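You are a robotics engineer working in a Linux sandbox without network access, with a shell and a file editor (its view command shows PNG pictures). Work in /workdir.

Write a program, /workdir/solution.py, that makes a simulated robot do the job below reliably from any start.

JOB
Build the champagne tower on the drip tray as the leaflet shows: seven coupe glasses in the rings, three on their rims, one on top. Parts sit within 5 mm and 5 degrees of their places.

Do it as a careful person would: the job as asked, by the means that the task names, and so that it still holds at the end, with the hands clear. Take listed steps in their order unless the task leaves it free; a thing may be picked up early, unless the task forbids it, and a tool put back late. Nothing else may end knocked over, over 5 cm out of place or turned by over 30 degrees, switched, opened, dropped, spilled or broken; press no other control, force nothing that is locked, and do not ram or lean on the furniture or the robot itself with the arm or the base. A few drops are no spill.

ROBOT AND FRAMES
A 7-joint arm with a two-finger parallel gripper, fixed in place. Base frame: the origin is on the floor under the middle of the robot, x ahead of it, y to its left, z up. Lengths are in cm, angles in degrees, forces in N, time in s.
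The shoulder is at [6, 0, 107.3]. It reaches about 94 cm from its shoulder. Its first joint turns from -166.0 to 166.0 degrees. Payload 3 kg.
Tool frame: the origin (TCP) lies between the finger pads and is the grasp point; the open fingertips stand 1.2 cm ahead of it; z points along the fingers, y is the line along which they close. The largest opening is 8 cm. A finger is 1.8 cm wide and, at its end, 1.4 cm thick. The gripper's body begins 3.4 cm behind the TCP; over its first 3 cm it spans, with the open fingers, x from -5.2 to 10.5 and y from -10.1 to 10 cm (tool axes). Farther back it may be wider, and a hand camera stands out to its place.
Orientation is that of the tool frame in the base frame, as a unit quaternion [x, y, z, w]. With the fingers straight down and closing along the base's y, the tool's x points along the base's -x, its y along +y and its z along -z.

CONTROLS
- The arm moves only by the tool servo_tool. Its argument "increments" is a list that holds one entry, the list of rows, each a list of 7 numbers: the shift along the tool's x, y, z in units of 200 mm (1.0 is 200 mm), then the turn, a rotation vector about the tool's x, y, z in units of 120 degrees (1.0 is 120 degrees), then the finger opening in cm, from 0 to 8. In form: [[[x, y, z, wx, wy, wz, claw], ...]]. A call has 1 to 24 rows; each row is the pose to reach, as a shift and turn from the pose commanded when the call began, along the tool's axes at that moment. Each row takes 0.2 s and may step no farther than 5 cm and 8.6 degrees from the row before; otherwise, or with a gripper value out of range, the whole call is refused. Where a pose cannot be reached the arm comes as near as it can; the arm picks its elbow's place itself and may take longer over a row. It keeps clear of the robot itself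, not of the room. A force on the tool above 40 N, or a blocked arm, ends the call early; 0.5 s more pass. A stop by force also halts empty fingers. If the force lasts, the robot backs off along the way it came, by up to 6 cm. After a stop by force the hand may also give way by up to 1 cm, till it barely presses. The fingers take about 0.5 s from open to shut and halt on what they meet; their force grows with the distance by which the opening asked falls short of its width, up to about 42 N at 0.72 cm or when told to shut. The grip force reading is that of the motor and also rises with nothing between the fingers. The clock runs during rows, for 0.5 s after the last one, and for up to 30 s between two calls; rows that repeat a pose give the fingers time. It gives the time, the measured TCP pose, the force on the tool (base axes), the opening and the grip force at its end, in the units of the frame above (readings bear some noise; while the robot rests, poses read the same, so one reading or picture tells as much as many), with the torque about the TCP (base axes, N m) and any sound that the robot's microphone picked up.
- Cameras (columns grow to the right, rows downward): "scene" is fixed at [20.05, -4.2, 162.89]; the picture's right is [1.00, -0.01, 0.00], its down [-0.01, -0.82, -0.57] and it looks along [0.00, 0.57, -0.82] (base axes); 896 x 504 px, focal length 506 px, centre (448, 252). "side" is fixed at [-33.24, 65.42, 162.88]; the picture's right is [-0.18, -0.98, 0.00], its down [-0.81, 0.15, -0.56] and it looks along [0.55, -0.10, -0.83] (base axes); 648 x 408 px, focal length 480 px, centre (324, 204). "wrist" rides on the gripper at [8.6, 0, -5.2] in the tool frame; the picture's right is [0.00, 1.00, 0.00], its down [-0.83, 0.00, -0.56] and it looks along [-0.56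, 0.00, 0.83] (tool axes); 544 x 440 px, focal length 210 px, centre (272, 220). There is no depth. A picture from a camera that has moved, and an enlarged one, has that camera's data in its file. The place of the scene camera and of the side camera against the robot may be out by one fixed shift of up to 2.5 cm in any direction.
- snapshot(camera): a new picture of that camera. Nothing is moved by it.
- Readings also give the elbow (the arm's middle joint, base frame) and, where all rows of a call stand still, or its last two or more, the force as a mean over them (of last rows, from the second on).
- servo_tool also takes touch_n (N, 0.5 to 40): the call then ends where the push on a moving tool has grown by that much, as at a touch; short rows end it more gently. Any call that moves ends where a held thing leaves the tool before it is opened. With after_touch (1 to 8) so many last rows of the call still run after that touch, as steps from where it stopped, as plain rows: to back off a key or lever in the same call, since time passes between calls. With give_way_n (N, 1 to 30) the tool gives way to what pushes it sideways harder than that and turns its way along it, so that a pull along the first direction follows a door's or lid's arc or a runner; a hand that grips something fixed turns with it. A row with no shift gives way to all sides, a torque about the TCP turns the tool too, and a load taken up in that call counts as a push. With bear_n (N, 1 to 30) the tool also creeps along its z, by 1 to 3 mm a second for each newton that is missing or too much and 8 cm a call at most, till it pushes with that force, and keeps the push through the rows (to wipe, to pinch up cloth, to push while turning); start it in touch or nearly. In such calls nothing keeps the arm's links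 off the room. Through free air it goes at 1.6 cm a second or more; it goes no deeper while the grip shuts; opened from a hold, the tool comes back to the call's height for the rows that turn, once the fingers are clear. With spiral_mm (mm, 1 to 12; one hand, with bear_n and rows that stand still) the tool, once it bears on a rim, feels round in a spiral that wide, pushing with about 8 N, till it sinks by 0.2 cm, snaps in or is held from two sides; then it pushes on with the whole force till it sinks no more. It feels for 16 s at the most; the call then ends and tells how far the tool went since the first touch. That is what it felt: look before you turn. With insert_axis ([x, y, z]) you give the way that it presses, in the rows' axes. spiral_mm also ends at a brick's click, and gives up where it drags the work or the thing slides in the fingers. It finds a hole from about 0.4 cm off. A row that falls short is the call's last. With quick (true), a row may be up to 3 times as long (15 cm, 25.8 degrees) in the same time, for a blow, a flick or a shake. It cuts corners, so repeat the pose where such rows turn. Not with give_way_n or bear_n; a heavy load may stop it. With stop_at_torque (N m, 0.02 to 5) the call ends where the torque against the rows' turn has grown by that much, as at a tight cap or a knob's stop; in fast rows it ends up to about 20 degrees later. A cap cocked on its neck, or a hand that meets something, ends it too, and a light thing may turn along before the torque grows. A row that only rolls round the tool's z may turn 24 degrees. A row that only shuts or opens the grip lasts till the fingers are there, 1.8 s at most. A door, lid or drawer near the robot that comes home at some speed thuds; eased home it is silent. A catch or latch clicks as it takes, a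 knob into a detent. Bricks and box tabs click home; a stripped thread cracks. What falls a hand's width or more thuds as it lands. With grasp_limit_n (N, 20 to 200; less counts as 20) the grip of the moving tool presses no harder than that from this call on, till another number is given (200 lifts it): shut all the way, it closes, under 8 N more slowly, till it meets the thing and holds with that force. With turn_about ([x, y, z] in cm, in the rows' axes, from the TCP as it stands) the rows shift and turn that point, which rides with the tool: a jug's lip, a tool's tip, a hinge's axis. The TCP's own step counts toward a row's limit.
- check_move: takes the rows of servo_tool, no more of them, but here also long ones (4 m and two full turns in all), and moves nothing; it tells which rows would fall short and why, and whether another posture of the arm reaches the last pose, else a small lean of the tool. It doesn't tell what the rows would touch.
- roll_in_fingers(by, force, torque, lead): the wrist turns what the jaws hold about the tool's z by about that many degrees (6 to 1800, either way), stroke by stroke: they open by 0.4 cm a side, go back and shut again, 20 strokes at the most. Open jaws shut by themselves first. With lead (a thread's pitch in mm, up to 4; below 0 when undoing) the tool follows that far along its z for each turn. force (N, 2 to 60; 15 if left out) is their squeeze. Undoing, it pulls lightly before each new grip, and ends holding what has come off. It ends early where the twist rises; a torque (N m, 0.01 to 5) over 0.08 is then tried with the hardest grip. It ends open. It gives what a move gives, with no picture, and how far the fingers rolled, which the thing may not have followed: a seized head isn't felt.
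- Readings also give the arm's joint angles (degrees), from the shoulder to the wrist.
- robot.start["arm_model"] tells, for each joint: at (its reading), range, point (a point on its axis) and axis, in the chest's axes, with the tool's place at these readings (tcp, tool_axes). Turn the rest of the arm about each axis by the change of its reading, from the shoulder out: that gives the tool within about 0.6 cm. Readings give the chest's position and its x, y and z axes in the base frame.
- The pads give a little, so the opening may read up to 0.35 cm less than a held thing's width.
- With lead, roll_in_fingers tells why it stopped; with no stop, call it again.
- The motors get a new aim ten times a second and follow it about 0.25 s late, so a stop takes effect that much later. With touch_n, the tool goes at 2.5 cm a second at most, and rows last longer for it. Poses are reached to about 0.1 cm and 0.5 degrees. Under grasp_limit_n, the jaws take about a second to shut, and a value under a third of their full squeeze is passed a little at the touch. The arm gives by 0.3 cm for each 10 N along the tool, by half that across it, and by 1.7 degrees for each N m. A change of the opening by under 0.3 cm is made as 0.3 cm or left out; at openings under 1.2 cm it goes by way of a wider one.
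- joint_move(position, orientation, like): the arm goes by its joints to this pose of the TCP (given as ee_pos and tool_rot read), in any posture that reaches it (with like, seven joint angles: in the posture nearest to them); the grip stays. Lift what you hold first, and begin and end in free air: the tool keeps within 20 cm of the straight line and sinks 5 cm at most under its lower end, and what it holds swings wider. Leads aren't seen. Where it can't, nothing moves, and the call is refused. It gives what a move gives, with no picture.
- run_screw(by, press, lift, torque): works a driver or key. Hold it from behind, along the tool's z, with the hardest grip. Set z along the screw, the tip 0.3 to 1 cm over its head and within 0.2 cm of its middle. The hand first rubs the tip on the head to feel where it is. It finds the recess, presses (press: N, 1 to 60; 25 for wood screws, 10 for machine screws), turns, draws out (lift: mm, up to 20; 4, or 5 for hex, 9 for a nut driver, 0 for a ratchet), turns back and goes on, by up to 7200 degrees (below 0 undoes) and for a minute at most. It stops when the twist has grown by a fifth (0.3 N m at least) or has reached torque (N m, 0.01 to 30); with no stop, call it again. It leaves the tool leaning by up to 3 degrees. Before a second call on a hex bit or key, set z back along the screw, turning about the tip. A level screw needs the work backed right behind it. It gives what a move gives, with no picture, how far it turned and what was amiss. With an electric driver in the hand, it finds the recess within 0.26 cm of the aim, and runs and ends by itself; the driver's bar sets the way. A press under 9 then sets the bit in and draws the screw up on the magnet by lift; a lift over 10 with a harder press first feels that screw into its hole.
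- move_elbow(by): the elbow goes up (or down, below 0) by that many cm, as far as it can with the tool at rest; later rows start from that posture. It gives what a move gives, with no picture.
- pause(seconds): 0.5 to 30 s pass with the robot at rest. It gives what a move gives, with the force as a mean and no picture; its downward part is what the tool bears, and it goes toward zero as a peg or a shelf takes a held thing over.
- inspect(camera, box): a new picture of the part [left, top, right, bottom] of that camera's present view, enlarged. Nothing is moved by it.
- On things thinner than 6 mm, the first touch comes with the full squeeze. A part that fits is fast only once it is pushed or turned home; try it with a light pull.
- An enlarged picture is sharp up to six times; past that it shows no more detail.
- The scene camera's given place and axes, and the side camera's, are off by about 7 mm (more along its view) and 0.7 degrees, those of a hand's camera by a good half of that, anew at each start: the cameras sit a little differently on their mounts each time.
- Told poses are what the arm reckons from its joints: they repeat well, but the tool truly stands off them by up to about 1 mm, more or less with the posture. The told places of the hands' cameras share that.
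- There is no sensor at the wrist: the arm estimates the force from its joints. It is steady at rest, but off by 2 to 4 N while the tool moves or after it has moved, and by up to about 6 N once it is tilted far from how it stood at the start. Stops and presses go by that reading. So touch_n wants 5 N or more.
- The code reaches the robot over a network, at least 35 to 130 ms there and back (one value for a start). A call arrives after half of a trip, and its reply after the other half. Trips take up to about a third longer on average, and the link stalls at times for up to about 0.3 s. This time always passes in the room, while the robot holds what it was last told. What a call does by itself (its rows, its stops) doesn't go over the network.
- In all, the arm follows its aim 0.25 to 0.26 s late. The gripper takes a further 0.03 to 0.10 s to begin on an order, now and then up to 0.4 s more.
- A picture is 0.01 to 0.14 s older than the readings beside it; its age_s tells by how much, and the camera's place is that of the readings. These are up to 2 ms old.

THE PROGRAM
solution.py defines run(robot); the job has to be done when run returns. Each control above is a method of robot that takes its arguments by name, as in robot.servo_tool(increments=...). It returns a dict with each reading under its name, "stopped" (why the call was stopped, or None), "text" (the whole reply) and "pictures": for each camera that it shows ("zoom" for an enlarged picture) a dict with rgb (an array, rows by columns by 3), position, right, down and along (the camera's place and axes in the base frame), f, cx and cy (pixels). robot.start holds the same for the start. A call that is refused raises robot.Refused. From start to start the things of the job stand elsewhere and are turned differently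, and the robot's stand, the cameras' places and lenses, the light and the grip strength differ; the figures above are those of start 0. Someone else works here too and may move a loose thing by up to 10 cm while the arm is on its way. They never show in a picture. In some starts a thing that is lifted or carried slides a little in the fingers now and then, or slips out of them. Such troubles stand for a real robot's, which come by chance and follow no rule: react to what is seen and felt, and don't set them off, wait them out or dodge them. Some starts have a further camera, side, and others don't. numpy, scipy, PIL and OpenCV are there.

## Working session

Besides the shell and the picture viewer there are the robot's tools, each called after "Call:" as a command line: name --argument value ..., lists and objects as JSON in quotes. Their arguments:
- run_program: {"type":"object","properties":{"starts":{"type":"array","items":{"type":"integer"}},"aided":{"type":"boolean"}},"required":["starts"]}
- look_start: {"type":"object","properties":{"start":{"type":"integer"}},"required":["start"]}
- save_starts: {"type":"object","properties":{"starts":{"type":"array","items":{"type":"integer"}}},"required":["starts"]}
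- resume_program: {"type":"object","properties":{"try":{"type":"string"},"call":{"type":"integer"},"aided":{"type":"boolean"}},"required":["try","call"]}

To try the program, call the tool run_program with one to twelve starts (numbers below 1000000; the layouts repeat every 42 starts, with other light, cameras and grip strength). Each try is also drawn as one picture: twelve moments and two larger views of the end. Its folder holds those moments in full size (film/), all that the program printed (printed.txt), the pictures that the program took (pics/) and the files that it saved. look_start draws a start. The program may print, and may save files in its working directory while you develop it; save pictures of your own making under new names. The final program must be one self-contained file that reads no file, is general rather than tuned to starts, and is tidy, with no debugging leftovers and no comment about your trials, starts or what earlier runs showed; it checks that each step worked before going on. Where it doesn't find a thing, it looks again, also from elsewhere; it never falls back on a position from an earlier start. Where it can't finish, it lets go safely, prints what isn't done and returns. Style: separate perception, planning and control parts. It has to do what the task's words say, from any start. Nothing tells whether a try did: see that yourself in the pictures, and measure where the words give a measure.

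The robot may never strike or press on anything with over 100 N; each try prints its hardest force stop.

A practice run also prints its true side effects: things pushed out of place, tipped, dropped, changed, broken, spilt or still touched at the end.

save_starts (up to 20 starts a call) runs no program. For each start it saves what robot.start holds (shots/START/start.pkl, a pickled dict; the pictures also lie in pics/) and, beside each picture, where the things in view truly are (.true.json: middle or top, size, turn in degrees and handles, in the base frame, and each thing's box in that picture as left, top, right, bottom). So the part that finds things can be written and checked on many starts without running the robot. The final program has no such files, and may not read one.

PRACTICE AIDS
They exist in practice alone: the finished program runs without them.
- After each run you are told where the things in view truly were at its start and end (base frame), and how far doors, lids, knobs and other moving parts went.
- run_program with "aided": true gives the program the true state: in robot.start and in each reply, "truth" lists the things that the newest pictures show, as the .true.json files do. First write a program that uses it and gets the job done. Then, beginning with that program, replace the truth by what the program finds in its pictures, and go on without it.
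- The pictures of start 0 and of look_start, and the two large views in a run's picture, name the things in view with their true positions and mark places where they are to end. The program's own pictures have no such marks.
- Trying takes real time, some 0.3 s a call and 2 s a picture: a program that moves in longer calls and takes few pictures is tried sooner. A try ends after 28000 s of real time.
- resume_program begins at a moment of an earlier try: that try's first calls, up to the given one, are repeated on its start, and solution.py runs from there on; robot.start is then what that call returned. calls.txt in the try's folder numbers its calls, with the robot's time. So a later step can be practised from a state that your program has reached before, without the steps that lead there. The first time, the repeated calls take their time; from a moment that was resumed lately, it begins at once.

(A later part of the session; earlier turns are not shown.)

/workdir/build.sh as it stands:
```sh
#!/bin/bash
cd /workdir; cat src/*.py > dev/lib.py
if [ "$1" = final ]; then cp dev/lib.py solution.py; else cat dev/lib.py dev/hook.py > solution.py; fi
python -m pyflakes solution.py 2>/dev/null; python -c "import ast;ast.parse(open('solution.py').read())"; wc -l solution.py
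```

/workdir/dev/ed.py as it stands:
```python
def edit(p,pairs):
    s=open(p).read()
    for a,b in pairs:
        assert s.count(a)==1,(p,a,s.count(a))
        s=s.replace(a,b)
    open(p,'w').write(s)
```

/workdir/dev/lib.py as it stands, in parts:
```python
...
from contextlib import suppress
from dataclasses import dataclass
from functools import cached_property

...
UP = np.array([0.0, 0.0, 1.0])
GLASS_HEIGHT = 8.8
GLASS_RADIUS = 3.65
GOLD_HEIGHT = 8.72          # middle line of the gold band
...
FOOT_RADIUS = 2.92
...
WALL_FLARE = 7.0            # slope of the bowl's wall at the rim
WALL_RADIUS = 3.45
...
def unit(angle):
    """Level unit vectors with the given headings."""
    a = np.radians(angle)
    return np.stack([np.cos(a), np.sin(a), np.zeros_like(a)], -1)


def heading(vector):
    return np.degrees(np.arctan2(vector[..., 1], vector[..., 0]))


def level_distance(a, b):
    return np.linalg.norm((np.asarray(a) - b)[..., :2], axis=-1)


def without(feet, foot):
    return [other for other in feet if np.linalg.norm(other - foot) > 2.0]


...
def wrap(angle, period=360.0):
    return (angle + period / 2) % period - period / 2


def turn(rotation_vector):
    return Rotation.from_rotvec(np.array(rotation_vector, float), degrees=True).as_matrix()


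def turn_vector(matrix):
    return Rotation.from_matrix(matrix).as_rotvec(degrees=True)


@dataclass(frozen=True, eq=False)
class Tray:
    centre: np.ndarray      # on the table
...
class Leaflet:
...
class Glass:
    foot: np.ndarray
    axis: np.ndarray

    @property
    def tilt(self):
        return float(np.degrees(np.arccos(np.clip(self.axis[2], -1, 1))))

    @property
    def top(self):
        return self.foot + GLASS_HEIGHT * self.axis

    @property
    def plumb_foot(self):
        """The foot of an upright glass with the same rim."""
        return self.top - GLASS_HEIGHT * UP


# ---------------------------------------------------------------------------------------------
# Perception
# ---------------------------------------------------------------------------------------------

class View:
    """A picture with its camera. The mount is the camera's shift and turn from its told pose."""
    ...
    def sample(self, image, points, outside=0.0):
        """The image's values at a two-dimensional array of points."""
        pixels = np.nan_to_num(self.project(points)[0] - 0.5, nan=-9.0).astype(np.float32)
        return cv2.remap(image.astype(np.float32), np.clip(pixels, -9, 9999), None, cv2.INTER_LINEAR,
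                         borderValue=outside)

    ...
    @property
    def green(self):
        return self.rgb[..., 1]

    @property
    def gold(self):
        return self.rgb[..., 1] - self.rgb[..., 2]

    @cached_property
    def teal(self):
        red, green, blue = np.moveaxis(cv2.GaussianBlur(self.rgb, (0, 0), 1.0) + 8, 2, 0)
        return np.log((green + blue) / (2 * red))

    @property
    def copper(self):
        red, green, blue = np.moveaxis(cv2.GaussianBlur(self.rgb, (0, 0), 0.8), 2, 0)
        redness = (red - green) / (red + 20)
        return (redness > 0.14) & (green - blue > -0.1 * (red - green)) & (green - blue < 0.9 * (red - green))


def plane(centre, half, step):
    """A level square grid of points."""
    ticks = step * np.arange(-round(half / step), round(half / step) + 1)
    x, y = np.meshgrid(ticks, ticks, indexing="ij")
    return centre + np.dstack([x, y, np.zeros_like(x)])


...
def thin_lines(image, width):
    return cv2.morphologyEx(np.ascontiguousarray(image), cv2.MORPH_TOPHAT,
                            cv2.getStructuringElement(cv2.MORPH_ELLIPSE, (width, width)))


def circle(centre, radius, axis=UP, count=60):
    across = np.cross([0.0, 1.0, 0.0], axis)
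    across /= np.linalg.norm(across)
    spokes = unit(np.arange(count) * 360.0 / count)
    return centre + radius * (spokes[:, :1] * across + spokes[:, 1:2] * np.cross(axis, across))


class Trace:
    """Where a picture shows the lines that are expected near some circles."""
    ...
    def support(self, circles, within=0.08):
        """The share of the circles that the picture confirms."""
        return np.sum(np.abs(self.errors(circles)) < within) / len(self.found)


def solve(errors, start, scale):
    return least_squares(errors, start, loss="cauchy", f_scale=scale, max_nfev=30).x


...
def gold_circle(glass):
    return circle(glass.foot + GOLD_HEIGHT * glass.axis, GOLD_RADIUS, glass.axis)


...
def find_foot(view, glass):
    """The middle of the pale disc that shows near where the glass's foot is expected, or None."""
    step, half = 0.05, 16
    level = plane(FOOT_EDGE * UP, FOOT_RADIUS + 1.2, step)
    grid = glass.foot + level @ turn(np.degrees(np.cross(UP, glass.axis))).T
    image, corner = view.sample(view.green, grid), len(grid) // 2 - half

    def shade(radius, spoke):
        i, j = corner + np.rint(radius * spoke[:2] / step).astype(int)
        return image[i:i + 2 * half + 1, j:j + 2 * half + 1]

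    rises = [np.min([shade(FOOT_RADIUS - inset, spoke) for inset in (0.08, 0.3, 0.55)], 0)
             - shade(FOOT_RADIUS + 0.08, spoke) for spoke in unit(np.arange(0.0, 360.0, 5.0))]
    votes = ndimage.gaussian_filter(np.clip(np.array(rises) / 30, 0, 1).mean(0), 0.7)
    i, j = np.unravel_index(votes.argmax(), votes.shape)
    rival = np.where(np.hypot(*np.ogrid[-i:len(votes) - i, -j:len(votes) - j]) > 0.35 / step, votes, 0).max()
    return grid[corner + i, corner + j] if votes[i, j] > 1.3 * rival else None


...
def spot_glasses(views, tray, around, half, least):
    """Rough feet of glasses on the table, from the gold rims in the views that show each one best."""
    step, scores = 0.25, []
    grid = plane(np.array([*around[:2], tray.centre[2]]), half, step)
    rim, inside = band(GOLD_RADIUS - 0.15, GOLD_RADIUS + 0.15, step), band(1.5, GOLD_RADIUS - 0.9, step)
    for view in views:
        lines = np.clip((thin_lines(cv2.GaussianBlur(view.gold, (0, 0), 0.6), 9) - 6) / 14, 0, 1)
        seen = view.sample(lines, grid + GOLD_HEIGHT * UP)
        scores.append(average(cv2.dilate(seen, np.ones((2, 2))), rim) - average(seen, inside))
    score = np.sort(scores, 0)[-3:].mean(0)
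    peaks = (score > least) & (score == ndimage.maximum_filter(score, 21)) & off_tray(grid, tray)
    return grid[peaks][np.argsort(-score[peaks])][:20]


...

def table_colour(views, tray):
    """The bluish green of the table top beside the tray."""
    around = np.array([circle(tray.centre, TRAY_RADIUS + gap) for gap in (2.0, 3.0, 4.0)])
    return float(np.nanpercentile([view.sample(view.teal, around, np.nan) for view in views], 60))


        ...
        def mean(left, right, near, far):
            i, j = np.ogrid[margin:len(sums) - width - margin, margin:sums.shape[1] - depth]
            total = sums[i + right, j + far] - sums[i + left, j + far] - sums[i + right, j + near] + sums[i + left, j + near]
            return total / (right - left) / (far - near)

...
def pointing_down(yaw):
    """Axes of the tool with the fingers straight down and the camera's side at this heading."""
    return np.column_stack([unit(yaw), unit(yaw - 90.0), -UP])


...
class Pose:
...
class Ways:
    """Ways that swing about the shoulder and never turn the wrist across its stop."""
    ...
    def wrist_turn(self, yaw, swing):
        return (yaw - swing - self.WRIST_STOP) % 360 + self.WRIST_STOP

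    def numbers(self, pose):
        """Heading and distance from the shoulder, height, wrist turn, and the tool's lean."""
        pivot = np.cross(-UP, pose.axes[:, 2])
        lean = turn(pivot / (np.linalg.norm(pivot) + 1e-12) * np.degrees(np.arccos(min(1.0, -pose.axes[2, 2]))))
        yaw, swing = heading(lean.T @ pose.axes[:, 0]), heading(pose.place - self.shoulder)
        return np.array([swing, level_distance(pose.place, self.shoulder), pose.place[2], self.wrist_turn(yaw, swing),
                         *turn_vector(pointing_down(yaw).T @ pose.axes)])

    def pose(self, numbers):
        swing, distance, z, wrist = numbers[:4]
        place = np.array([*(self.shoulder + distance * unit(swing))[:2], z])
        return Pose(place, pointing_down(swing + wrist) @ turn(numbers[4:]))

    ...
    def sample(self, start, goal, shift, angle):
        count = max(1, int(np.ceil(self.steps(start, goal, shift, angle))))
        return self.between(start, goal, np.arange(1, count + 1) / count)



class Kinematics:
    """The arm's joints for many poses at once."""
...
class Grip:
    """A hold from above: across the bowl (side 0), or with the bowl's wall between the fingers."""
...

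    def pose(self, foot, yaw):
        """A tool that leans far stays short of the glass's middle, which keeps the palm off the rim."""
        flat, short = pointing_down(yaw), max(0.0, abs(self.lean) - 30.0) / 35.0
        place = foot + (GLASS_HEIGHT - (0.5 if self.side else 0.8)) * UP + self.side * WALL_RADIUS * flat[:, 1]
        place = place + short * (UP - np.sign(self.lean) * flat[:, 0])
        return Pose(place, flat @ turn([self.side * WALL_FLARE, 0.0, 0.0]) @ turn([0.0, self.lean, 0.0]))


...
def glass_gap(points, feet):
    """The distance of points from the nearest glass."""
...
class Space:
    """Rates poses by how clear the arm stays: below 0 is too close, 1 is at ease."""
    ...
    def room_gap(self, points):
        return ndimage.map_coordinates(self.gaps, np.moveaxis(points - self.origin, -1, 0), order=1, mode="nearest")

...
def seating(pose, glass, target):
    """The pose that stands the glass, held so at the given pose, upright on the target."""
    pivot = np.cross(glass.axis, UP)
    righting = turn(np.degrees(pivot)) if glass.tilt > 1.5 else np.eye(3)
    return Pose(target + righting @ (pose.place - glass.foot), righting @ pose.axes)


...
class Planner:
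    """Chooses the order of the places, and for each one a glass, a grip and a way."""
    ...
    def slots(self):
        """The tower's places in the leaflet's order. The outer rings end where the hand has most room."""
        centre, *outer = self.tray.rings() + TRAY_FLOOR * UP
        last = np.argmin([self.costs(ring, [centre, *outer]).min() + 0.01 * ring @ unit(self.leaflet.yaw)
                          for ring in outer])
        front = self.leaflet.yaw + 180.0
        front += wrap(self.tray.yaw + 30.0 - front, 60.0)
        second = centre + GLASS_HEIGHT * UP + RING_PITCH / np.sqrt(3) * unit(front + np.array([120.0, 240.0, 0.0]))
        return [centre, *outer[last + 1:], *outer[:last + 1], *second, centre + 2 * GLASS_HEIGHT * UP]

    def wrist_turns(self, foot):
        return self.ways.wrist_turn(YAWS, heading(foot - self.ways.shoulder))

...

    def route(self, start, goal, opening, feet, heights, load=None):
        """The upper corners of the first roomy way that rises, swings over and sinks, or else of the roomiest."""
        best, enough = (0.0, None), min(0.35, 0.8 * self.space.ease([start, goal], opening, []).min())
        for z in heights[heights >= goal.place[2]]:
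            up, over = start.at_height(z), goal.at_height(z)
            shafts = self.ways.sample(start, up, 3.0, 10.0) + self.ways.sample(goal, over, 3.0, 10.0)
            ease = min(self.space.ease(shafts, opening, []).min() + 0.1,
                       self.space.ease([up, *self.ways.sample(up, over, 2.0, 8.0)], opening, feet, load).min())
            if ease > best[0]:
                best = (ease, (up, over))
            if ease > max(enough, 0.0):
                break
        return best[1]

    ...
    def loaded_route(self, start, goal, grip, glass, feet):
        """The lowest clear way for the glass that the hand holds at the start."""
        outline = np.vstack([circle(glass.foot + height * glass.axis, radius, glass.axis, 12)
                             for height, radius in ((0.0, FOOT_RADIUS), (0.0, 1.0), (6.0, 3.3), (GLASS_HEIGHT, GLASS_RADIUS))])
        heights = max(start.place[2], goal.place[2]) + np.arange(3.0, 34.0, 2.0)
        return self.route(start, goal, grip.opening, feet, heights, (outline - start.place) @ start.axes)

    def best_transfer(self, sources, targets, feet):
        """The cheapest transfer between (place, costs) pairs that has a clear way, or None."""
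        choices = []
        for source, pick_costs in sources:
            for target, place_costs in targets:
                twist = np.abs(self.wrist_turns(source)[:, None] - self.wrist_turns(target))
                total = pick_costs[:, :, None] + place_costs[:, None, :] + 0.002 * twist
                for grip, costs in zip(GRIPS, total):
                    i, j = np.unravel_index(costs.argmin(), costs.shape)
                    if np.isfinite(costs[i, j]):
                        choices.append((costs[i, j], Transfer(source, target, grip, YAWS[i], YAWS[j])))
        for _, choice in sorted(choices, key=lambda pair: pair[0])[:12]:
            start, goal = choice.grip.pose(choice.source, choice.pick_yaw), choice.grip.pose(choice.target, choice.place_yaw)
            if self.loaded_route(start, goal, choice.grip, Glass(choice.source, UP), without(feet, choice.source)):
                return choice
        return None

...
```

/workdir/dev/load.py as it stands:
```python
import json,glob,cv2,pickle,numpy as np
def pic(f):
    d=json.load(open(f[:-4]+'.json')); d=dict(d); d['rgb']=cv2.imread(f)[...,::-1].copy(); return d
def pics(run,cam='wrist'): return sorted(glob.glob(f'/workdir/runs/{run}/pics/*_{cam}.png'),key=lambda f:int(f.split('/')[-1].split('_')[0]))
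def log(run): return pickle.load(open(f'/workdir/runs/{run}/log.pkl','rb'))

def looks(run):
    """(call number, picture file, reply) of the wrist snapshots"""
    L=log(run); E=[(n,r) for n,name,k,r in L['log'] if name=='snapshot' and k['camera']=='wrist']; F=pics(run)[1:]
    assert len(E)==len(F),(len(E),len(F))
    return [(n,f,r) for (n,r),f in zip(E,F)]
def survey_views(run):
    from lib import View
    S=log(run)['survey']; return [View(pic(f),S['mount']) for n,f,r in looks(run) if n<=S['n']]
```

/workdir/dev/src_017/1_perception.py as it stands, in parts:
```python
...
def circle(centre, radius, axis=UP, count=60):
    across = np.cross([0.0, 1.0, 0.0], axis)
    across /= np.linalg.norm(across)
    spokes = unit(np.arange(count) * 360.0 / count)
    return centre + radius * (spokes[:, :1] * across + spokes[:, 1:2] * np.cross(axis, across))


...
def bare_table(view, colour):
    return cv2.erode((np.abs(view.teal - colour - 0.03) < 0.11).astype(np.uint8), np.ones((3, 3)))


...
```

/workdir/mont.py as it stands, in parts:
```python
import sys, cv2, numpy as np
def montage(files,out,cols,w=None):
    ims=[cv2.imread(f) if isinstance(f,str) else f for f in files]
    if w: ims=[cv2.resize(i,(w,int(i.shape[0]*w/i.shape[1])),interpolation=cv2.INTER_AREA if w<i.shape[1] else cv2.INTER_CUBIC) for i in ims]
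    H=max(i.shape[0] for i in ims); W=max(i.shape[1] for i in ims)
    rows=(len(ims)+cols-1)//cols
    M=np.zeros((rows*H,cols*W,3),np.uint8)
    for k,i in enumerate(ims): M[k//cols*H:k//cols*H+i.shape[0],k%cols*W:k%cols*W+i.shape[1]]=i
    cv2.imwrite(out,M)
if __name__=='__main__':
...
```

View /workdir/v/a.png

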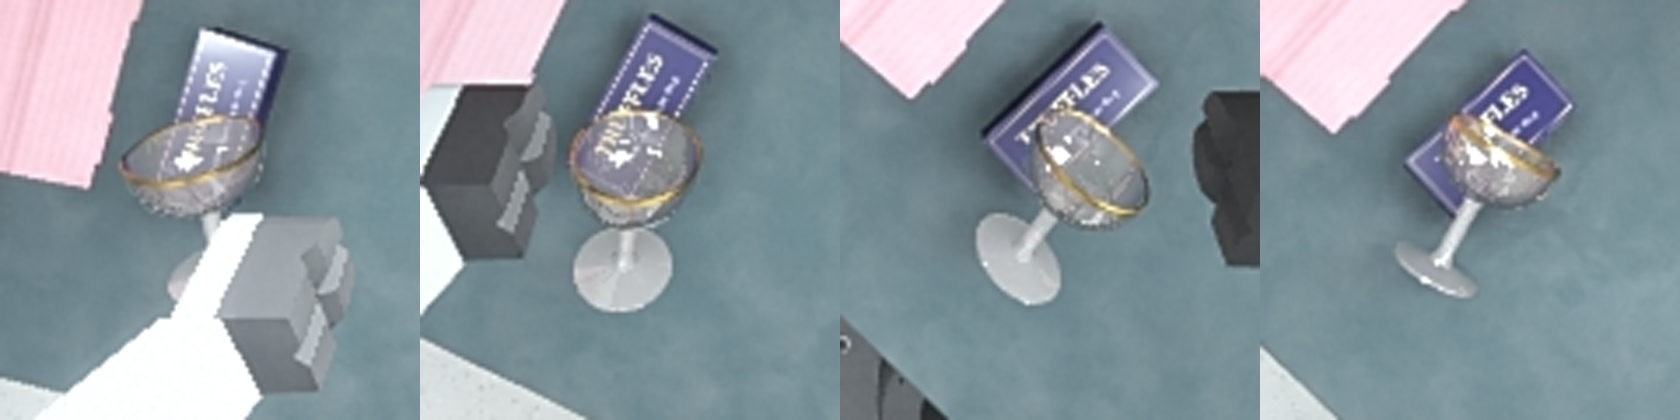

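```bash
cd /workdir && python - <<'E'
import sys,re; sys.path.insert(0,'dev')
from ed import edit
edit('src/0_head.py',[('''    @property
    def top(self):''','''    @property
    def fallen(self):
        return self.tilt > 35.0

    @property
    def top(self):'''),
('''        return self.top - GLASS_HEIGHT * UP
''','''        return self.top - GLASS_HEIGHT * UP

    def stand_ins(self, table):
        """Feet of upright glasses that together take up the room of this one where it lies."""
        return [np.array([*(self.foot + height * self.axis)[:2], table]) for height in (1.0, GLASS_HEIGHT - 1.0)]
''')])
edit('src/1_perception.py',[
('''        lines = np.clip((thin_lines(cv2.GaussianBlur(view.gold, (0, 0), 0.6), 9) - 6) / 14, 0, 1)
        seen = view.sample(lines, grid + GOLD_HEIGHT * UP)
''','''        seen = view.sample(view.gold_lines, grid + GOLD_HEIGHT * UP)
'''),
('''    @cached_property
    def teal(self):''','''    @cached_property
    def gold_lines(self):
        return np.clip((thin_lines(cv2.GaussianBlur(self.gold, (0, 0), 0.6), 9) - 6) / 14, 0, 1)

    @cached_property
    def teal(self):'''),
('''def table_colour(''','''def spot_fallen(views, tray):
    """Rough glasses that lie with the edge of the foot on the table, the likeliest first."""
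    step, border = 0.4, 10
    grid = plane(tray.centre, 60.0, step)
    gold = np.array([np.sort([view.sample(view.gold_lines, grid + level * step * UP) for view in views], 0)[-6:].mean(0)
                     for level in range(30)])
    gold, size = np.pad(gold, [(0, 0), (border, border), (border, border)]), len(grid)
    shapes, scores = [], []
    for tilt in np.radians([85.0, 78.0, 71.0, 64.0, 57.0]):
        for axis in np.sin(tilt) * unit(np.arange(0.0, 360.0, 7.5)) + np.cos(tilt) * UP:
            shapes.append(Glass(FOOT_RADIUS * np.sin(tilt) * UP - GOLD_HEIGHT * axis * [1, 1, 0], axis))
            cells = np.rint(gold_circle(shapes[-1])[::2] / step).astype(int) + [border, border, 0]
            scores.append(sum(gold[k, i:i + size, j:j + size] for i, j, k in cells) / len(cells))
    score, best = np.max(scores, 0), np.argmax(scores, 0)
    peaks = np.argwhere(score == ndimage.maximum_filter(score, 11))
    peaks = sorted(map(tuple, peaks), key=lambda cell: -score[cell])[:12]
    print(np.array([score[c] for c in peaks]).round(2))
    return [Glass(grid[cell] + shapes[best[cell]].foot, shapes[best[cell]].axis) for cell in peaks]


def fit_rim(views, guess):
    """Place and tilt of a glass from its rim in several views: (glass, support in the best of them)."""
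    def unpack(values):
        axis = turn(values[3:]) @ guess.axis
        return Glass(guess.top + values[:3] - GLASS_HEIGHT * axis, axis)

    def errors(values):
        rim = gold_circle(unpack(values))
        return np.concatenate([trace.errors(rim) for trace in traces] + [0.05 * values[:3], 0.005 * values[3:]])

    values = np.zeros(6)
    for reach, scale in ((0.8, 0.2), (0.6, 0.1), (0.5, 0.05)):
        traces = [Trace(view, view.gold, gold_circle(unpack(values)), reach, 12) for view in views]
        values = solve(errors, values, scale)
    glass = unpack(values)
    return glass, np.mean(sorted(trace.support(gold_circle(glass), 0.12) for trace in traces)[-3:])


def table_colour('''),
])
E
./build.sh; cat > dev/t_fall.py <<'E'
import sys; sys.path.insert(0,'/workdir/dev')
from load import *
from lib import *
import time
np.set_printoptions(precision=2,suppress=True,linewidth=250)
for run,a,b in (('016_start9',80,200),('016_start27',80,200),('017_start53',238,293),('014_start37',14,70)):
    L=log(run); S=L['survey']; tray=Tray(*S['tray'])
    T=[(t['centre'],t['tilt']) for n,_,_,r in L['log'] if a<n<b for t in r.get('truth',[]) if t['name']=='coupe glass' and t['tilt']>5][-1:]
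    V=[View(pic(f),S['mount']) for n,f,r in looks(run) if a<n<=b]
    t=time.process_time(); print(run,len(V),T); G=spot_fallen(V,tray); print('%.1fs'%(time.process_time()-t))
    for g in G[:5]:
        f,s=fit_rim(V,g); print('  ',g.foot+4.4*g.axis,'%.0f'%g.tilt,'->',f.foot+4.4*f.axis,'tilt %.1f head %.0f sup %.2f'%(f.tilt,heading(f.axis),s))
E
python dev/t_fall.py
```

```text
1465 solution.py
016_start9 17 [([-6.2, 60.9, 77.3], 85)]
[0.69 0.64 0.63 0.61 0.61 0.59 0.57 0.56 0.53 0.51 0.5  0.48]
2.2s
   [13.64 89.29 78.86] 57 -> [13.56 89.32 77.94] tilt 54.1 head -133 sup 0.27
   [ 5.72 56.64 77.31] 85 -> [ 5.97 56.67 76.73] tilt 88.4 head -18 sup 0.09
   [-4.71 72.11 77.31] 85 -> [-4.52 72.15 77.88] tilt 85.1 head 130 sup 0.46
   [60.7  42.72 78.86] 57 -> [60.22 42.56 77.63] tilt 44.2 head 178 sup 0.36
   [13.51 75.4  78.57] 64 -> [13.55 75.38 78.35] tilt 61.3 head -54 sup 0.25
016_start27 17 [([29.7, -36.9, 77.2], 86)]
[0.63 0.57 0.57 0.56 0.56 0.53 0.52 0.52 0.51 0.5  0.5  0.5 ]
2.0s
   [72.13 -1.95 77.31] 85 -> [72.31 -2.47 78.12] tilt 84.8 head 41 sup 0.46
   [ 29.99 -36.91  77.31] 85 -> [ 29.89 -36.87  77.23] tilt 88.2 head 110 sup 0.33
   [ 51.04 -48.    78.87] 57 -> [ 50.86 -47.98  78.71] tilt 54.1 head -165 sup 0.31
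   [ 77.08 -24.35  78.87] 57 -> [ 76.94 -23.69  78.16] tilt 47.7 head 156 sup 0.27
   [ 97.44 -20.27  78.87] 57 -> [ 97.82 -19.9   78.19] tilt 56.4 head 171 sup 0.24
017_start53 17 [([1.9, 59.5, 78.2], 70)]
[0.75 0.7  0.7  0.65 0.64 0.64 0.63 0.63 0.6  0.59 0.59 0.58]
2.0s
   [30.17 45.02 78.59] 64 -> [30.22 44.88 78.78] tilt 65.1 head 44 sup 0.27
   [34.57 40.62 78.59] 64 -> [34.77 40.4  79.1 ] tilt 63.5 head 45 sup 0.30
   [ 2.07 59.42 78.23] 71 -> [ 1.82 59.44 78.42] tilt 71.3 head 59 sup 0.46
   [30.43 34.87 78.23] 71 -> [30.47 34.83 78.84] tilt 73.2 head 47 sup 0.29
   [39.21 50.3  78.89] 57 -> [39.24 50.69 78.28] tilt 56.6 head -161 sup 0.24
014_start37 17 []
[0.65 0.63 0.6  0.56 0.55 0.55 0.55 0.54 0.54 0.53 0.53 0.5 ]
1.9s
   [42.62 39.47 77.28] 85 -> [42.97 39.34 77.62] tilt 86.0 head 85 sup 0.36
   [39.85  7.18 77.28] 85 -> [39.77  6.68 76.91] tilt 79.9 head 166 sup 0.02
   [28.52  8.64 78.83] 57 -> [28.26  8.49 78.83] tilt 59.3 head 103 sup 0.24
   [44.57 29.59 78.83] 57 -> [44.52 29.74 78.25] tilt 53.7 head 113 sup 0.21
   [61.74 -8.5  78.83] 57 -> [62.   -8.45 78.72] tilt 59.2 head -138 sup 0.29
```

```bash
cd /workdir && python - <<'E'
import sys,re; sys.path.insert(0,'dev')
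from ed import edit
s=open('src/1_perception.py').read()
def cut(a,b): 
    i=s.index(a); j=s.index(b,i) if b else len(s); return s[i:j]
edit('src/1_perception.py',[
(cut('def spot_fallen(','def fit_rim('),'''def spot_fallen(views, tray, feet, colour):
    """Rough glasses that lie with the edge of the foot on the table, the likeliest first.

    Such a glass shows a gold rim, hides the table with its foot, stem and bowl, and leaves it bare beside its stem.
    """
    step, border = 0.4, 24
    grid = plane(tray.centre, 60.0, step)
    size = len(grid)

    def pooled(images, count):
        layers = [np.sort([view.sample(image, grid + level * step * UP) for view, image in zip(views, images)], 0)
                  for level in range(30)]
        return np.pad([layer[-count:].mean(0) for layer in layers], [(0, 0), (border, border), (border, border)])

    def mean(volume, points):
        cells = np.rint(points / step).astype(int) + [border, border, 0]
        return sum(volume[k, i:i + size, j:j + size] for i, j, k in cells) / len(cells)

    gold, free = pooled([view.gold_lines for view in views], 6), pooled([bare_table(view, colour) for view in views], 3)
    shapes, scores = [], []
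    for tilt in np.radians([85.0, 78.0, 71.0, 64.0, 57.0]):
        for axis in np.sin(tilt) * unit(np.arange(0.0, 360.0, 7.5)) + np.cos(tilt) * UP:
            glass = Glass(FOOT_RADIUS * np.sin(tilt) * UP - GOLD_HEIGHT * axis * [1, 1, 0], axis)
            body, waist = (np.vstack([circle(glass.foot + height * axis, radius, axis, count) for height, radius, count in part])
                           for part in ([(0.2, 2.2, 4), (2.0, 0.0, 1), (3.5, 0.0, 1), (7.0, 2.4, 4)], [(2.8, 2.4, 8)]))
            shapes.append(glass)
            scores.append(mean(gold, gold_circle(glass)[::2]) + 0.5 * mean(free, waist) - mean(free, body))
    score, best = np.max(scores, 0), np.argmax(scores, 0)
    peaks = (score == ndimage.maximum_filter(score, 11)) & (score > 0.5)
    glasses = [Glass(centre + shapes[index].foot, shapes[index].axis) for centre, index in zip(grid[peaks], best[peaks])]
    glasses = [glasses[i] for i in np.argsort(-score[peaks])]
    sc=np.sort(score[peaks])[::-1]
    keep=[min(level_distance(g.top,f) for f in feet)>3.5 and min(level_distance(g.foot+6.5*g.axis,f) for f in feet)>3.5 for g in glasses]
    print(sc[:8],keep[:8])
    return glasses


'''),
])
E
./build.sh; sed -i 's/G=spot_fallen(V,tray)/G=spot_fallen(V,tray,find_glasses(V,tray,tray.centre,60.,.28)+[tray.centre],table_colour(V,tray))/' dev/t_fall.py; python dev/t_fall.py
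```

```text
1482 solution.py
016_start9 17 [([-6.2, 60.9, 77.3], 85)]
[0.72 0.7  0.68 0.66 0.66 0.6  0.59 0.59] [np.False_, np.False_, np.False_, np.False_, np.False_, np.True_, np.False_, np.True_]
5.0s
   [17.15 67.13 78.86] 57 -> [17.25 68.08 77.94] tilt 41.1 head 103 sup 0.27
   [54.49 47.27 78.86] 57 -> [54.87 46.77 77.87] tilt 50.4 head -69 sup 0.21
   [13.28 40.   78.86] 57 -> [13.15 39.8  78.59] tilt 53.8 head -127 sup 0.06
   [10.44 63.36 78.86] 57 -> [10.02 63.53 78.14] tilt 52.0 head 133 sup 0.32
   [-0.71 42.58 78.86] 57 -> [-1.04 42.7  78.86] tilt 56.7 head 60 sup 0.25
016_start27 17 [([29.7, -36.9, 77.2], 86)]
[0.79 0.73 0.66 0.66 0.62 0.62 0.55 0.53] [np.False_, np.False_, np.False_, np.False_, np.False_, np.True_, np.False_, np.False_]
5.0s
   [ 50.89 -50.72  78.87] 57 -> [ 50.44 -50.64  78.08] tilt 48.1 head 155 sup 0.24
   [ 62.13 -18.07  78.87] 57 -> [ 62.12 -17.94  78.93] tilt 55.8 head 60 sup 0.22
   [ 42.42 -17.94  78.87] 57 -> [ 42.39 -17.47  78.52] tilt 53.1 head 146 sup 0.08
   [ 74.48 -26.43  78.87] 57 -> [ 74.55 -26.28  78.99] tilt 56.7 head 105 sup 0.31
   [ 26.58 -22.37  78.87] 57 -> [ 26.84 -21.95  79.17] tilt 61.5 head -50 sup 0.35
017_start53 17 [([1.9, 59.5, 78.2], 70)]
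[0.9  0.81 0.78 0.75 0.7  0.69 0.66 0.65] [np.True_, np.False_, np.True_, np.True_, np.False_, np.True_, np.False_, np.True_]
4.4s
   [ 2.07 59.42 78.23] 71 -> [ 1.82 59.44 78.42] tilt 71.3 head 59 sup 0.46
   [55.92 38.24 78.89] 57 -> [54.51 36.55 78.03] tilt 27.0 head -126 sup 0.26
   [41.96 52.4  77.33] 85 -> [41.83 52.5  77.6 ] tilt 84.4 head -132 sup 0.08
   [30.17 45.02 78.59] 64 -> [30.22 44.88 78.78] tilt 65.1 head 44 sup 0.27
   [34.57 40.62 78.59] 64 -> [34.77 40.4  79.1 ] tilt 63.5 head 45 sup 0.30
014_start37 17 []
[0.76 0.76 0.64 0.63 0.61 0.56 0.54 0.51] [np.False_, np.False_, np.False_, np.True_, np.False_, np.False_, np.False_, np.True_]
5.1s
   [24.71 15.15 78.83] 57 -> [25.5  14.48 78.12] tilt 39.6 head -33 sup 0.22
   [38.17 19.19 78.83] 57 -> [37.85 19.5  77.85] tilt 49.1 head 106 sup 0.26
   [23.62 20.66 78.54] 64 -> [24.4  21.04 78.  ] tilt 52.7 head 55 sup 0.28
   [39.85  7.18 77.28] 85 -> [39.77  6.68 76.91] tilt 79.9 head 166 sup 0.02
   [26.39 -8.33 78.83] 57 -> [26.44 -8.29 78.71] tilt 54.0 head 9 sup 0.21
```

```bash
cd /workdir && cat > dev/t_fall2.py <<'E'
import sys; sys.path.insert(0,'/workdir/dev'); sys.path.insert(0,'/workdir')
from load import *
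from lib import *
from mont import montage
np.set_printoptions(precision=2,suppress=True,linewidth=250)
ims=[]
for run,a,b,c in (('016_start9',80,200,[-6.2,60.9]),('016_start27',80,200,[29.7,-36.9]),('017_start53',238,293,[1.9,59.5])):
    L=log(run); S=L['survey']; tray=Tray(*S['tray'])
    V=[View(pic(f),S['mount']) for n,f,r in looks(run) if a<n<=b]
    col=table_colour(V,tray); M=[bare_table(v,col) for v in V]
    g=plane(np.array([*c,74.]),15,.2)
    for z in (3.4,):
        F=np.sort([v.sample(m,g+z*UP) for v,m in zip(V,M)],0)
        ims+=[F[-3:].mean(0),F[-8:].mean(0)]
    G=np.array([np.sort([v.sample(v.gold_lines,g+z*UP) for v in V],0)[-6:].mean(0) for z in (1.,3.6,6.8)]); ims.append(G.transpose(1,2,0))
    ims.append(np.mean([v.sample(v.teal,g+3.4*UP,np.nan) for v in V[:4]],0)/col if 0 else np.nanmedian([v.sample(v.teal,g+3.4*UP,np.nan) for v in V],0)/col*.8)
montage([cv2.resize((np.clip(np.nan_to_num(i if i.ndim==3 else np.dstack([i]*3)),0,1)*255).astype(np.uint8),(330,330)) for i in ims],'/workdir/v/a.png',4)
E
python dev/t_fall2.py 2>/dev/null
```

```text
(no output)
```

View /workdir/v/a.png

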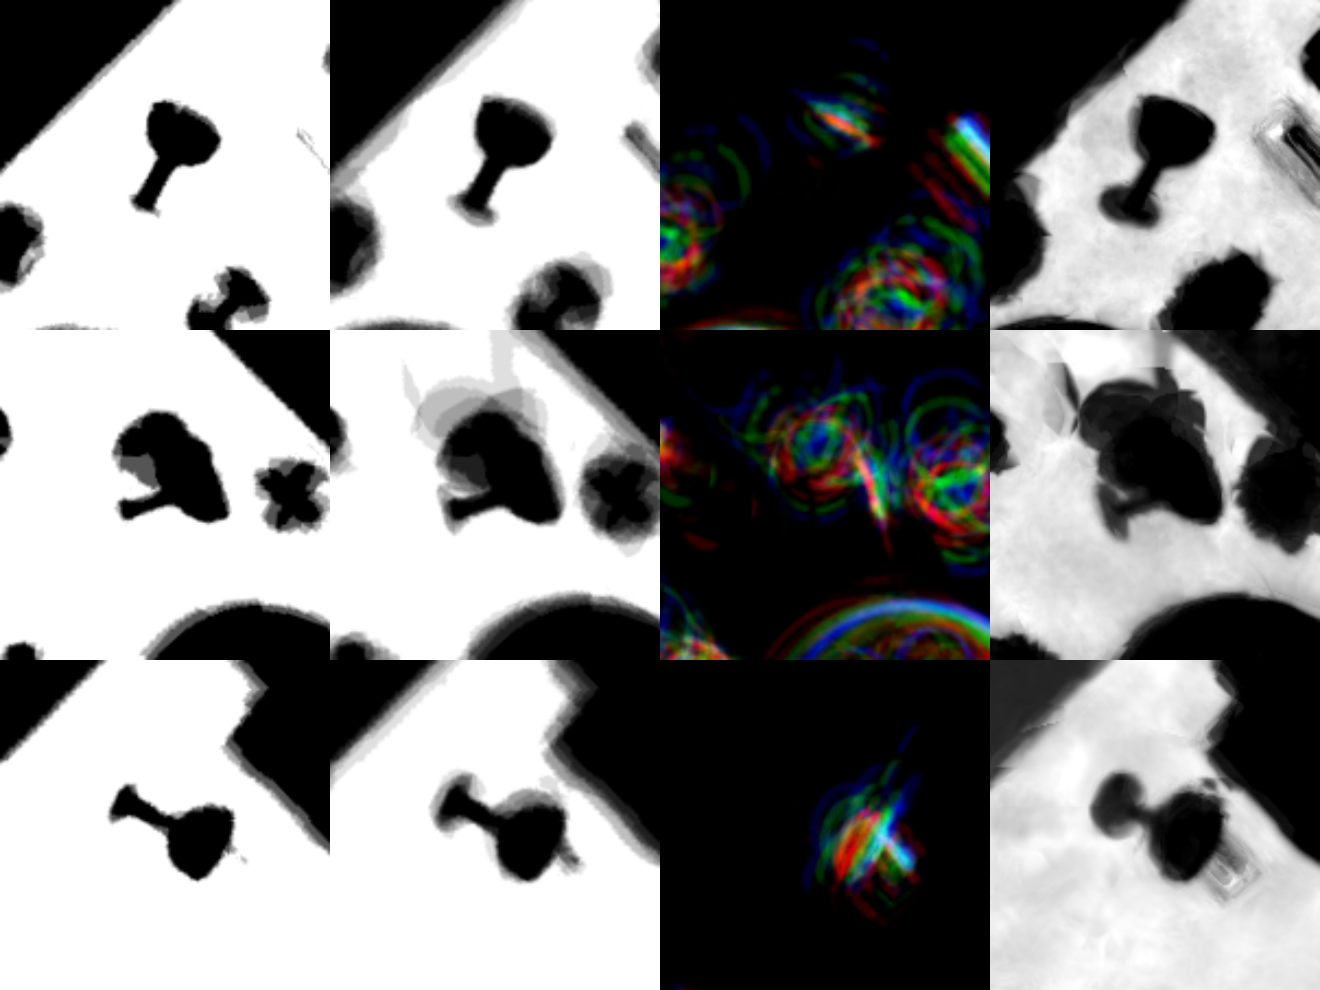

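```bash
cd /workdir && python - <<'E'
import sys,re; sys.path.insert(0,'dev')
from ed import edit
s=open('src/1_perception.py').read()
def cut(a,b): 
    i=s.index(a); j=s.index(b,i) if b else len(s); return s[i:j]
edit('src/1_perception.py',[
(cut('def spot_fallen(','def fit_rim('),'''def spot_fallen(views, tray, feet, colour):
    """Rough glasses that lie with the edge of the foot on the table, the likeliest first.

    The stem and the bowl of such a glass hide the table from all views, and the room round them is seen free.
    """
    step, border = 0.4, 26
    grid, masks = plane(tray.centre, 60.0, step), [bare_table(view, colour) for view in views]
    free = np.array([np.sort([view.sample(mask, grid + z * UP) for view, mask in zip(views, masks)], 0)[-2:].mean(0)
                     for z in step * np.arange(32)])
    for foot in feet:
        free[:, level_distance(grid, foot) < FOOT_RADIUS] = 1.0
    free, size = np.pad(free, [(0, 0), (border, border), (border, border)]), len(grid)

    def share_free(glass, rings):
        points = np.vstack([circle(glass.foot + height * glass.axis, radius, glass.axis, 6) for height, radius in rings])
        cells = np.rint(points[points[:, 2] > 0.5] / step).astype(int) + [border, border, 0]
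        return sum(free[k, i:i + size, j:j + size] for i, j, k in cells) / len(cells)

    shapes = [Glass(FOOT_RADIUS * np.sin(tilt) * UP - GLASS_HEIGHT * axis * [1, 1, 0], axis)
              for tilt in np.radians([85.0, 77.0, 69.0, 61.0])
              for axis in np.sin(tilt) * unit(np.arange(0.0, 360.0, 7.5)) + np.cos(tilt) * UP]
    scores = [share_free(shape, [(-1.2, 1.0), (2.0, 1.9), (3.6, 2.2), (7.8, 4.6), (10.0, 2.0)])
              - 1.5 * share_free(shape, [(1.0, 0.2), (3.0, 0.2), (6.3, 1.9), (8.0, 3.0)]) for shape in shapes]
    score, best = np.max(scores, 0), np.argmax(scores, 0)
    peaks = (score == ndimage.maximum_filter(score, 25)) & (score > 0.2)
    order = np.argsort(-score[peaks])
    print(score[peaks][order][:8])
    return [Glass(centre + shapes[index].foot, shapes[index].axis)
            for centre, index in zip(grid[peaks][order], best[peaks][order])]


'''),
])
E
./build.sh; sed -i 's/+\[tray.centre\],table/,table/; s/G\[:5\]/G[:3]/' dev/t_fall.py; python dev/t_fall.py
```

```text
1476 solution.py
016_start9 17 [([-6.2, 60.9, 77.3], 85)]
[0.9  0.64 0.57 0.51 0.47 0.45 0.45 0.44]
3.5s
   [-6.73 61.33 77.31] 85 -> [-6.5  61.25 78.03] tilt 93.9 head 151 sup 0.15
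   [52.73 -0.83 78.32] 69 -> [52.73 -0.83 78.32] tilt 69.0 head 120 sup 0.00
   [47.55  7.07 77.31] 85 -> [47.55  7.07 77.31] tilt 85.0 head 112 sup 0.00
016_start27 17 [([29.7, -36.9, 77.2], 86)]
[0.88 0.51 0.49 0.48 0.46 0.45 0.45 0.43]
3.6s
   [ 29.48 -35.97  77.31] 85 -> [ 29.24 -36.35  77.05] tilt 80.0 head 104 sup 0.13
   [  6.48 -73.77  78.32] 69 -> [  6.48 -73.77  78.32] tilt 69.0 head -75 sup 0.00
   [ -0.25 -59.53  77.31] 85 -> [ -0.51 -59.39  77.49] tilt 84.5 head 31 sup 0.01
017_start53 17 [([1.9, 59.5, 78.2], 70)]
[0.88 0.55 0.48 0.48 0.47 0.46 0.46 0.46]
2.9s
   [ 2.07 59.8  77.88] 77 -> [ 2.03 59.42 77.82] tilt 73.3 head 62 sup 0.39
   [ 63.35 -10.6   77.88] 77 -> [ 63.35 -10.6   77.88] tilt 77.0 head 113 sup 0.00
   [76.91 -3.59 78.73] 61 -> [76.91 -3.59 78.73] tilt 61.0 head -90 sup 0.00
014_start37 17 []
[0.56 0.49 0.48 0.46 0.46 0.45 0.44 0.44]
3.4s
   [ 32.93 -51.46  78.67] 61 -> [ 33.01 -51.24  79.09] tilt 64.0 head -3 sup 0.05
   [69.38 54.75 77.28] 85 -> [69.38 54.75 77.28] tilt 85.0 head 150 sup 0.00
   [23.43 25.68 78.67] 61 -> [23.43 25.68 78.67] tilt 61.0 head -142 sup 0.01
```

```bash
cd /workdir && cat dev/t_plan.py && python - <<'E'
import sys,re; sys.path.insert(0,'dev')
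from ed import edit
edit('src/1_perception.py',[('''    print(score[peaks][order][:8])
''',''),('& (score > 0.2)','& (score > 0.5)')])
s=open('src/3b_plan.py').read()
def cut(a,b): 
    i=s.index(a); j=s.index(b,i) if b else len(s); return s[i:j]
edit('src/3b_plan.py',[
(cut('    def pose(self, foot, yaw):','@dataclass(frozen=True, eq=False)\nclass Held'),'''    def pose(self, glass, yaw):
        """The yaw counts as if the glass stood upright.

        A tool that leans far stays short of the glass's middle, which keeps the palm off the rim.
        """
        flat, short = pointing_down(yaw), np.clip((abs(self.lean) - 30.0) / 35.0, 0.0, 0.75)
        place = (GLASS_HEIGHT - (0.5 if self.side else 0.8)) * UP + self.side * WALL_RADIUS * flat[:, 1]
        place = place + short * (UP - np.sign(self.lean) * flat[:, 0])
        axes = flat @ turn([self.side * WALL_FLARE, 0.0, 0.0]) @ turn([0.0, self.lean, 0.0])
        return Pose(glass.foot + glass.axes @ place, glass.axes @ axes)


GRIPS = [Grip(0, lean) for lean in (0, 12, -12, 24, 35, 44, 52)] + [Grip(1, 0), Grip(-1, 0)]
RIGHTING_GRIPS = [Grip(0, sign * lean) for lean in (35, 45, 55, 65, 75) for sign in (1, -1)]
YAWS = np.arange(0.0, 360.0, 5.0)


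@dataclass(frozen=True, eq=False)
class Transfer:
    source: Glass
    target: Glass
    grip: Grip
    pick_yaw: float
    place_yaw: float

    @property
    def pick_pose(self):
        return self.grip.pose(self.source, self.pick_yaw)

    @property
    def place_pose(self):
        return self.grip.pose(self.target, self.place_yaw)


'''),
('''        last = np.argmin([self.costs(ring, [centre, *outer]).min()''','''        last = np.argmin([self.costs(Glass(ring), [centre, *outer]).min()'''),
(cut('    def wrist_turns(','    def route('),'''    def wrist_turns(self, glass):
        return self.ways.wrist_turn(YAWS, heading(glass.top - self.ways.shoulder))

    def costs(self, glass, feet, grips=GRIPS):
        """What it costs to hold a glass that is so placed, for each grip and yaw; infinite where it can't be done."""
        rows, off_middle = [], np.abs(self.wrist_turns(glass) - Ways.WRIST_STOP - 180.0)
        for grip in grips:
            poses = [grip.pose(glass, yaw) for yaw in YAWS]
            ease = self.space.ease(poses, grip.opening, without(feet, glass.foot))
            cost = grip.cost + (1 - ease) ** 2 + 0.1 * (1 - ease) / np.maximum(ease, 0.01)
            for bad in self.shunned:
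                if np.linalg.norm(bad.place - poses[0].place) < 2 * GLASS_RADIUS:
                    twists = turn_vector(bad.axes.T @ np.array([pose.axes for pose in poses]))
                    cost += np.clip(1.5 - np.linalg.norm(twists, axis=1) / 40.0, 0.0, None)
            if glass.fallen:
                roll = np.abs(wrap(YAWS - heading(glass.axis) - 180.0 * (grip.lean < 0)))
                cost = np.where(roll < MAXROLL, cost + 0.02 * roll, np.inf)
            rows.append(np.where((ease > 0) & (off_middle < 162.0), cost + 0.001 * off_middle, np.inf))
        return np.array(rows)

'''),
(cut('    def best_transfer(',None),'''    def best_transfer(self, sources, targets, feet, grips=GRIPS):
        """The cheapest transfer between (glass, costs) pairs that has a clear way, or None."""
        choices = []
        for source, pick_costs in sources:
            for target, place_costs in targets:
                twist = np.abs(self.wrist_turns(source)[:, None] - self.wrist_turns(target))
                total = pick_costs[:, :, None] + place_costs[:, None, :] + 0.002 * twist
                for grip, costs in zip(grips, total):
                    i, j = np.unravel_index(costs.argmin(), costs.shape)
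                    if np.isfinite(costs[i, j]):
                        choices.append((costs[i, j], Transfer(source, target, grip, YAWS[i], YAWS[j])))
        for _, choice in sorted(choices, key=lambda pair: pair[0])[:12]:
            others = without(feet, choice.source.foot)
            if self.loaded_route(choice.pick_pose, choice.place_pose, choice.grip, choice.source, others):
                return choice
        return None

    def free_spots(self, spots, feet, grips=GRIPS):
        """Those of the spots on the table at which a glass is easily fetched later, as (glass, costs) pairs."""
        return [(glass, self.costs(glass, feet, grips)) for glass in map(Glass, spots)
                if glass_gap(glass.foot, feet) > GLASS_RADIUS + 1.0 and not self.is_awkward(glass)]

    def righting(self, glass, feet, spots):
        """A transfer that stands a fallen glass on a free spot, or None."""
        costs = self.costs(glass, feet, RIGHTING_GRIPS)
        if np.isinf(costs).all():
            return None
        return self.best_transfer([(glass, costs)], self.free_spots(spots, feet, RIGHTING_GRIPS), feet, RIGHTING_GRIPS)

    def next_transfer(self, slot, loose, fallen, built, spots):
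        """Fallen and awkward glasses go first, while the tower is low: to the slot, or to a free spot on the table.

        While they can't be taken, the glasses near them go first.
        """
        for glass in fallen:
            others = stand_ins([other for other in fallen if other is not glass], self.tray)
            if transfer := self.righting(glass, loose + built + others, spots):
                return transfer
        feet = loose + built + stand_ins(fallen, self.tray)
        sources = [(glass, self.costs(glass, feet)) for glass in map(Glass, loose)]
        direct = [(Glass(slot), self.costs(Glass(slot), feet))]
        astray = [(glass, costs) for glass, costs in sources if np.linalg.norm(glass.foot - slot) < GLASS_RADIUS]
        if astray:
            return self.best_transfer(astray, direct, feet)
        awkward = [(glass, costs) for glass, costs in sources if self.is_awkward(glass)]
        waiting = [glass.top for glass in fallen] + [glass.top for glass, _ in awkward]
        blocking = [(glass, costs + 0.04 * min((level_distance(glass.foot, top) for top in waiting), default=0.0))
                    for glass, costs in sources]
        return (self.best_transfer(awkward, direct, feet)
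                or awkward and self.best_transfer(awkward, self.free_spots(spots, feet), feet)
                or self.best_transfer(blocking, direct, feet))

    def is_awkward(self, glass):
        """Whether the upright hand is ill at ease at this glass, whichever way it turns."""
        return self.costs(glass, [], GRIPS[:1]).min() > 0.45
MAXROLL=3.
'''),
])
s=open('src/0_head.py').read()
edit('src/0_head.py',[
('''    axis: np.ndarray

''','''    axis: np.ndarray = field(default_factory=UP.copy)

    @cached_property
    def axes(self):
        """The shortest turn from upright."""
        return turning(UP, self.axis)

'''),
('from dataclasses import dataclass\n','from dataclasses import dataclass, field\n'),
(cut('''
    def stand_ins(self''',None),'''

def stand_ins(fallen, tray):
    """Feet of upright glasses that together take up the room of the fallen ones."""
    return [np.array([*(glass.foot + height * glass.axis)[:2], tray.centre[2]])
            for glass in fallen for height in (1.5, GLASS_HEIGHT - 2.0)]

'''),
('''def turn_vector(matrix):''','''def turning(start, end):
    """The shortest turn from one direction to another."""
    pivot = np.cross(start, end)
    length = np.linalg.norm(pivot)
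    return turn(pivot / (length + 1e-12) * np.degrees(np.arctan2(length, start @ end)))


def turn_vector(matrix):'''),
])
edit('src/2_poses.py',[('''        pivot = np.cross(-UP, pose.axes[:, 2])
        lean = turn(pivot / (np.linalg.norm(pivot) + 1e-12) * np.degrees(np.arccos(min(1.0, -pose.axes[2, 2]))))
''','''        lean = turning(-UP, pose.axes[:, 2])
''')])
edit('src/3b_plan.py',[('''    pivot = np.cross(glass.axis, UP)
    righting = turn(np.degrees(pivot)) if glass.tilt > 1.5 else np.eye(3)
''','''    righting = glass.axes.T if glass.tilt > 1.5 else np.eye(3)
''')])
edit('src/1_perception.py',[("level @ turn(np.degrees(np.cross(UP, glass.axis))).T","level @ glass.axes.T"),
('''    across = np.cross([0.0, 1.0, 0.0], axis)
    across /= np.linalg.norm(across)
    spokes = unit(np.arange(count) * 360.0 / count)
    return centre + radius * (spokes[:, :1] * across + spokes[:, 1:2] * np.cross(axis, across))
''','''    return centre + radius * unit(np.arange(count) * 360.0 / count) @ turning(UP, axis).T
''')])
E
./build.sh
cat > dev/t_right.py <<'E'
import sys; sys.path.insert(0,'/workdir/dev')
from load import *
import lib; from lib import *
from collections import Counter
lib.MAXROLL=float(sys.argv[1]); rng=np.random.default_rng(0); C=Counter(); G=Counter()
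for run in sys.argv[2:]:
    L=log(run); S=L['survey']; tray=Tray(*S['tray']); kin=Kinematics(L['start'])
    room=np.unpackbits(S['heights'])[:141*141*70].reshape(141,141,70).astype(bool)
    P=Planner(Space(kin,tray,room),tray,Leaflet(*S['leaflet']),[]); slots=P.slots(); loose=S['loose']
    for k in range(12):
        i=rng.integers(11); ph=rng.uniform(0,360); t=np.radians(85.3); ax=np.sin(t)*unit(ph)+np.cos(t)*UP
        g=Glass(loose[i]+rng.uniform(2,5)*unit(ph+rng.normal()*25)+2.91*UP,ax); pts=np.array([g.foot,g.top,g.foot+6*ax])
        if level_distance(pts,tray.centre).min()<15.5 or P.space.room_gap(pts*[1,1,0]+[0,0,82]).min()<3.5 or ((pts-tray.centre)@unit(P.leaflet.yaw)).min()<-23: continue
        nb=rng.integers(0,11); order=[j for j in rng.permutation(11) if j!=i]
        # best case: the others have gone into the tower; as early as its neighbours are gone
        rest=sorted([loose[j] for j in order[nb:]],key=lambda f:level_distance(f,g.top)); spots=[loose[j] for j in order[:nb]]+[loose[i]]
        T=None
        while True:
            if glass_gap(pts,rest).min()>1: T=P.righting(g,rest+slots[:nb],spots)
            if T or not rest: break
            spots.append(rest.pop(0)); nb+=1
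        if T: C['ok']+=1; G[T.grip.lean]+=1
        else:
            c=P.costs(g,slots[:10],RIGHTING_GRIPS); c0=P.costs(g,[],RIGHTING_GRIPS)
            why='place' if np.isfinite(c).any() else 'tower' if np.isfinite(c0).any() else 'room/reach'; C[why]+=1
print(C,G)
E
R="017_start43 017_start44 017_start47 017_start49 017_start50 017_start52 017_start53 017_start56 017_start58 014_start27"
(python dev/t_right.py 3 $R & python dev/t_right.py 21 $R; wait)
```

```text
"""offline planning on a logged survey: python dev/t_plan.py 012_start4 [moved glass x y]"""
import sys,pickle,time,glob; sys.path.insert(0,'dev'); sys.path.insert(0,'.')
from lib import *; from load import *
np.set_printoptions(precision=1,suppress=True,linewidth=200)
def setup(run):
    L=log(run); S=L['survey']; tray=Tray(*S['tray']); K=Kinematics(L['start']); lf=Leaflet(*S['leaflet']); loose=list(S['loose'])
    V=survey_views(run); R=map_room(V,tray,lf,loose,table_colour(V,tray))
    return Planner(Space(K,tray,R),tray,lf,[]),loose,K
def plan(P,loose,K,verbose=True):
    slots=P.slots(); built=[]; spots=[]
    for slot in slots:
        for _ in range(5):
            t=time.time(); T=P.next_transfer(slot,loose,built,spots)
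            if T is None: print('NONE',len(built),np.array(loose)); return
            a,b=T.grip.pose(T.source,T.pick_yaw),T.grip.pose(T.target,T.place_yaw); f=without(loose+built,T.source)
            r=P.loaded_route(a,b,T.grip,Glass(T.source,UP),f)
            e=P.empty_route(P.ways.pose(np.array([heading(slot-K.shoulder),50,110,200,0,0,0.])),a.shifted(4.5*UP),loose+built)
            if verbose: print('  ',len(built),'stage' if T.target is not slot else '     ',T.grip,'r %.0f'%level_distance(T.source,K.shoulder),'psi %.0f %.0f'%(K.ways.numbers(a)[3],K.ways.numbers(b)[3]),P.space.ease([a,b],T.grip.opening,f),'z %.0f'%r[0].place[2],'e',e and e[0].place[2].round(),'%.1fs'%(time.time()-t))
            loose=without(loose,T.source); spots=without(spots,T.source)+[T.source]
            if T.target is slot: built.append(slot); break
            loose.append(T.target)
if __name__=='__main__':
    P,loose,K=setup(sys.argv[1])
    if len(sys.argv)>2:
        p=np.array([float(sys.argv[2]),float(sys.argv[3]),loose[0][2]]); loose=without(loose,min(loose,key=lambda f:level_distance(f,p)))+[p]
    plan(P,loose,K)
1517 solution.py
Counter({'ok': 42, 'room/reach': 18, 'tower': 6, 'place': 6}) Counter({-35: 15, -55: 8, -45: 8, 55: 5, 65: 4, 75: 2})
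Counter({'ok': 49, 'room/reach': 13, 'place': 8, 'tower': 2}) Counter({-35: 19, -55: 9, 75: 7, -45: 6, 55: 6, 65: 2})
```

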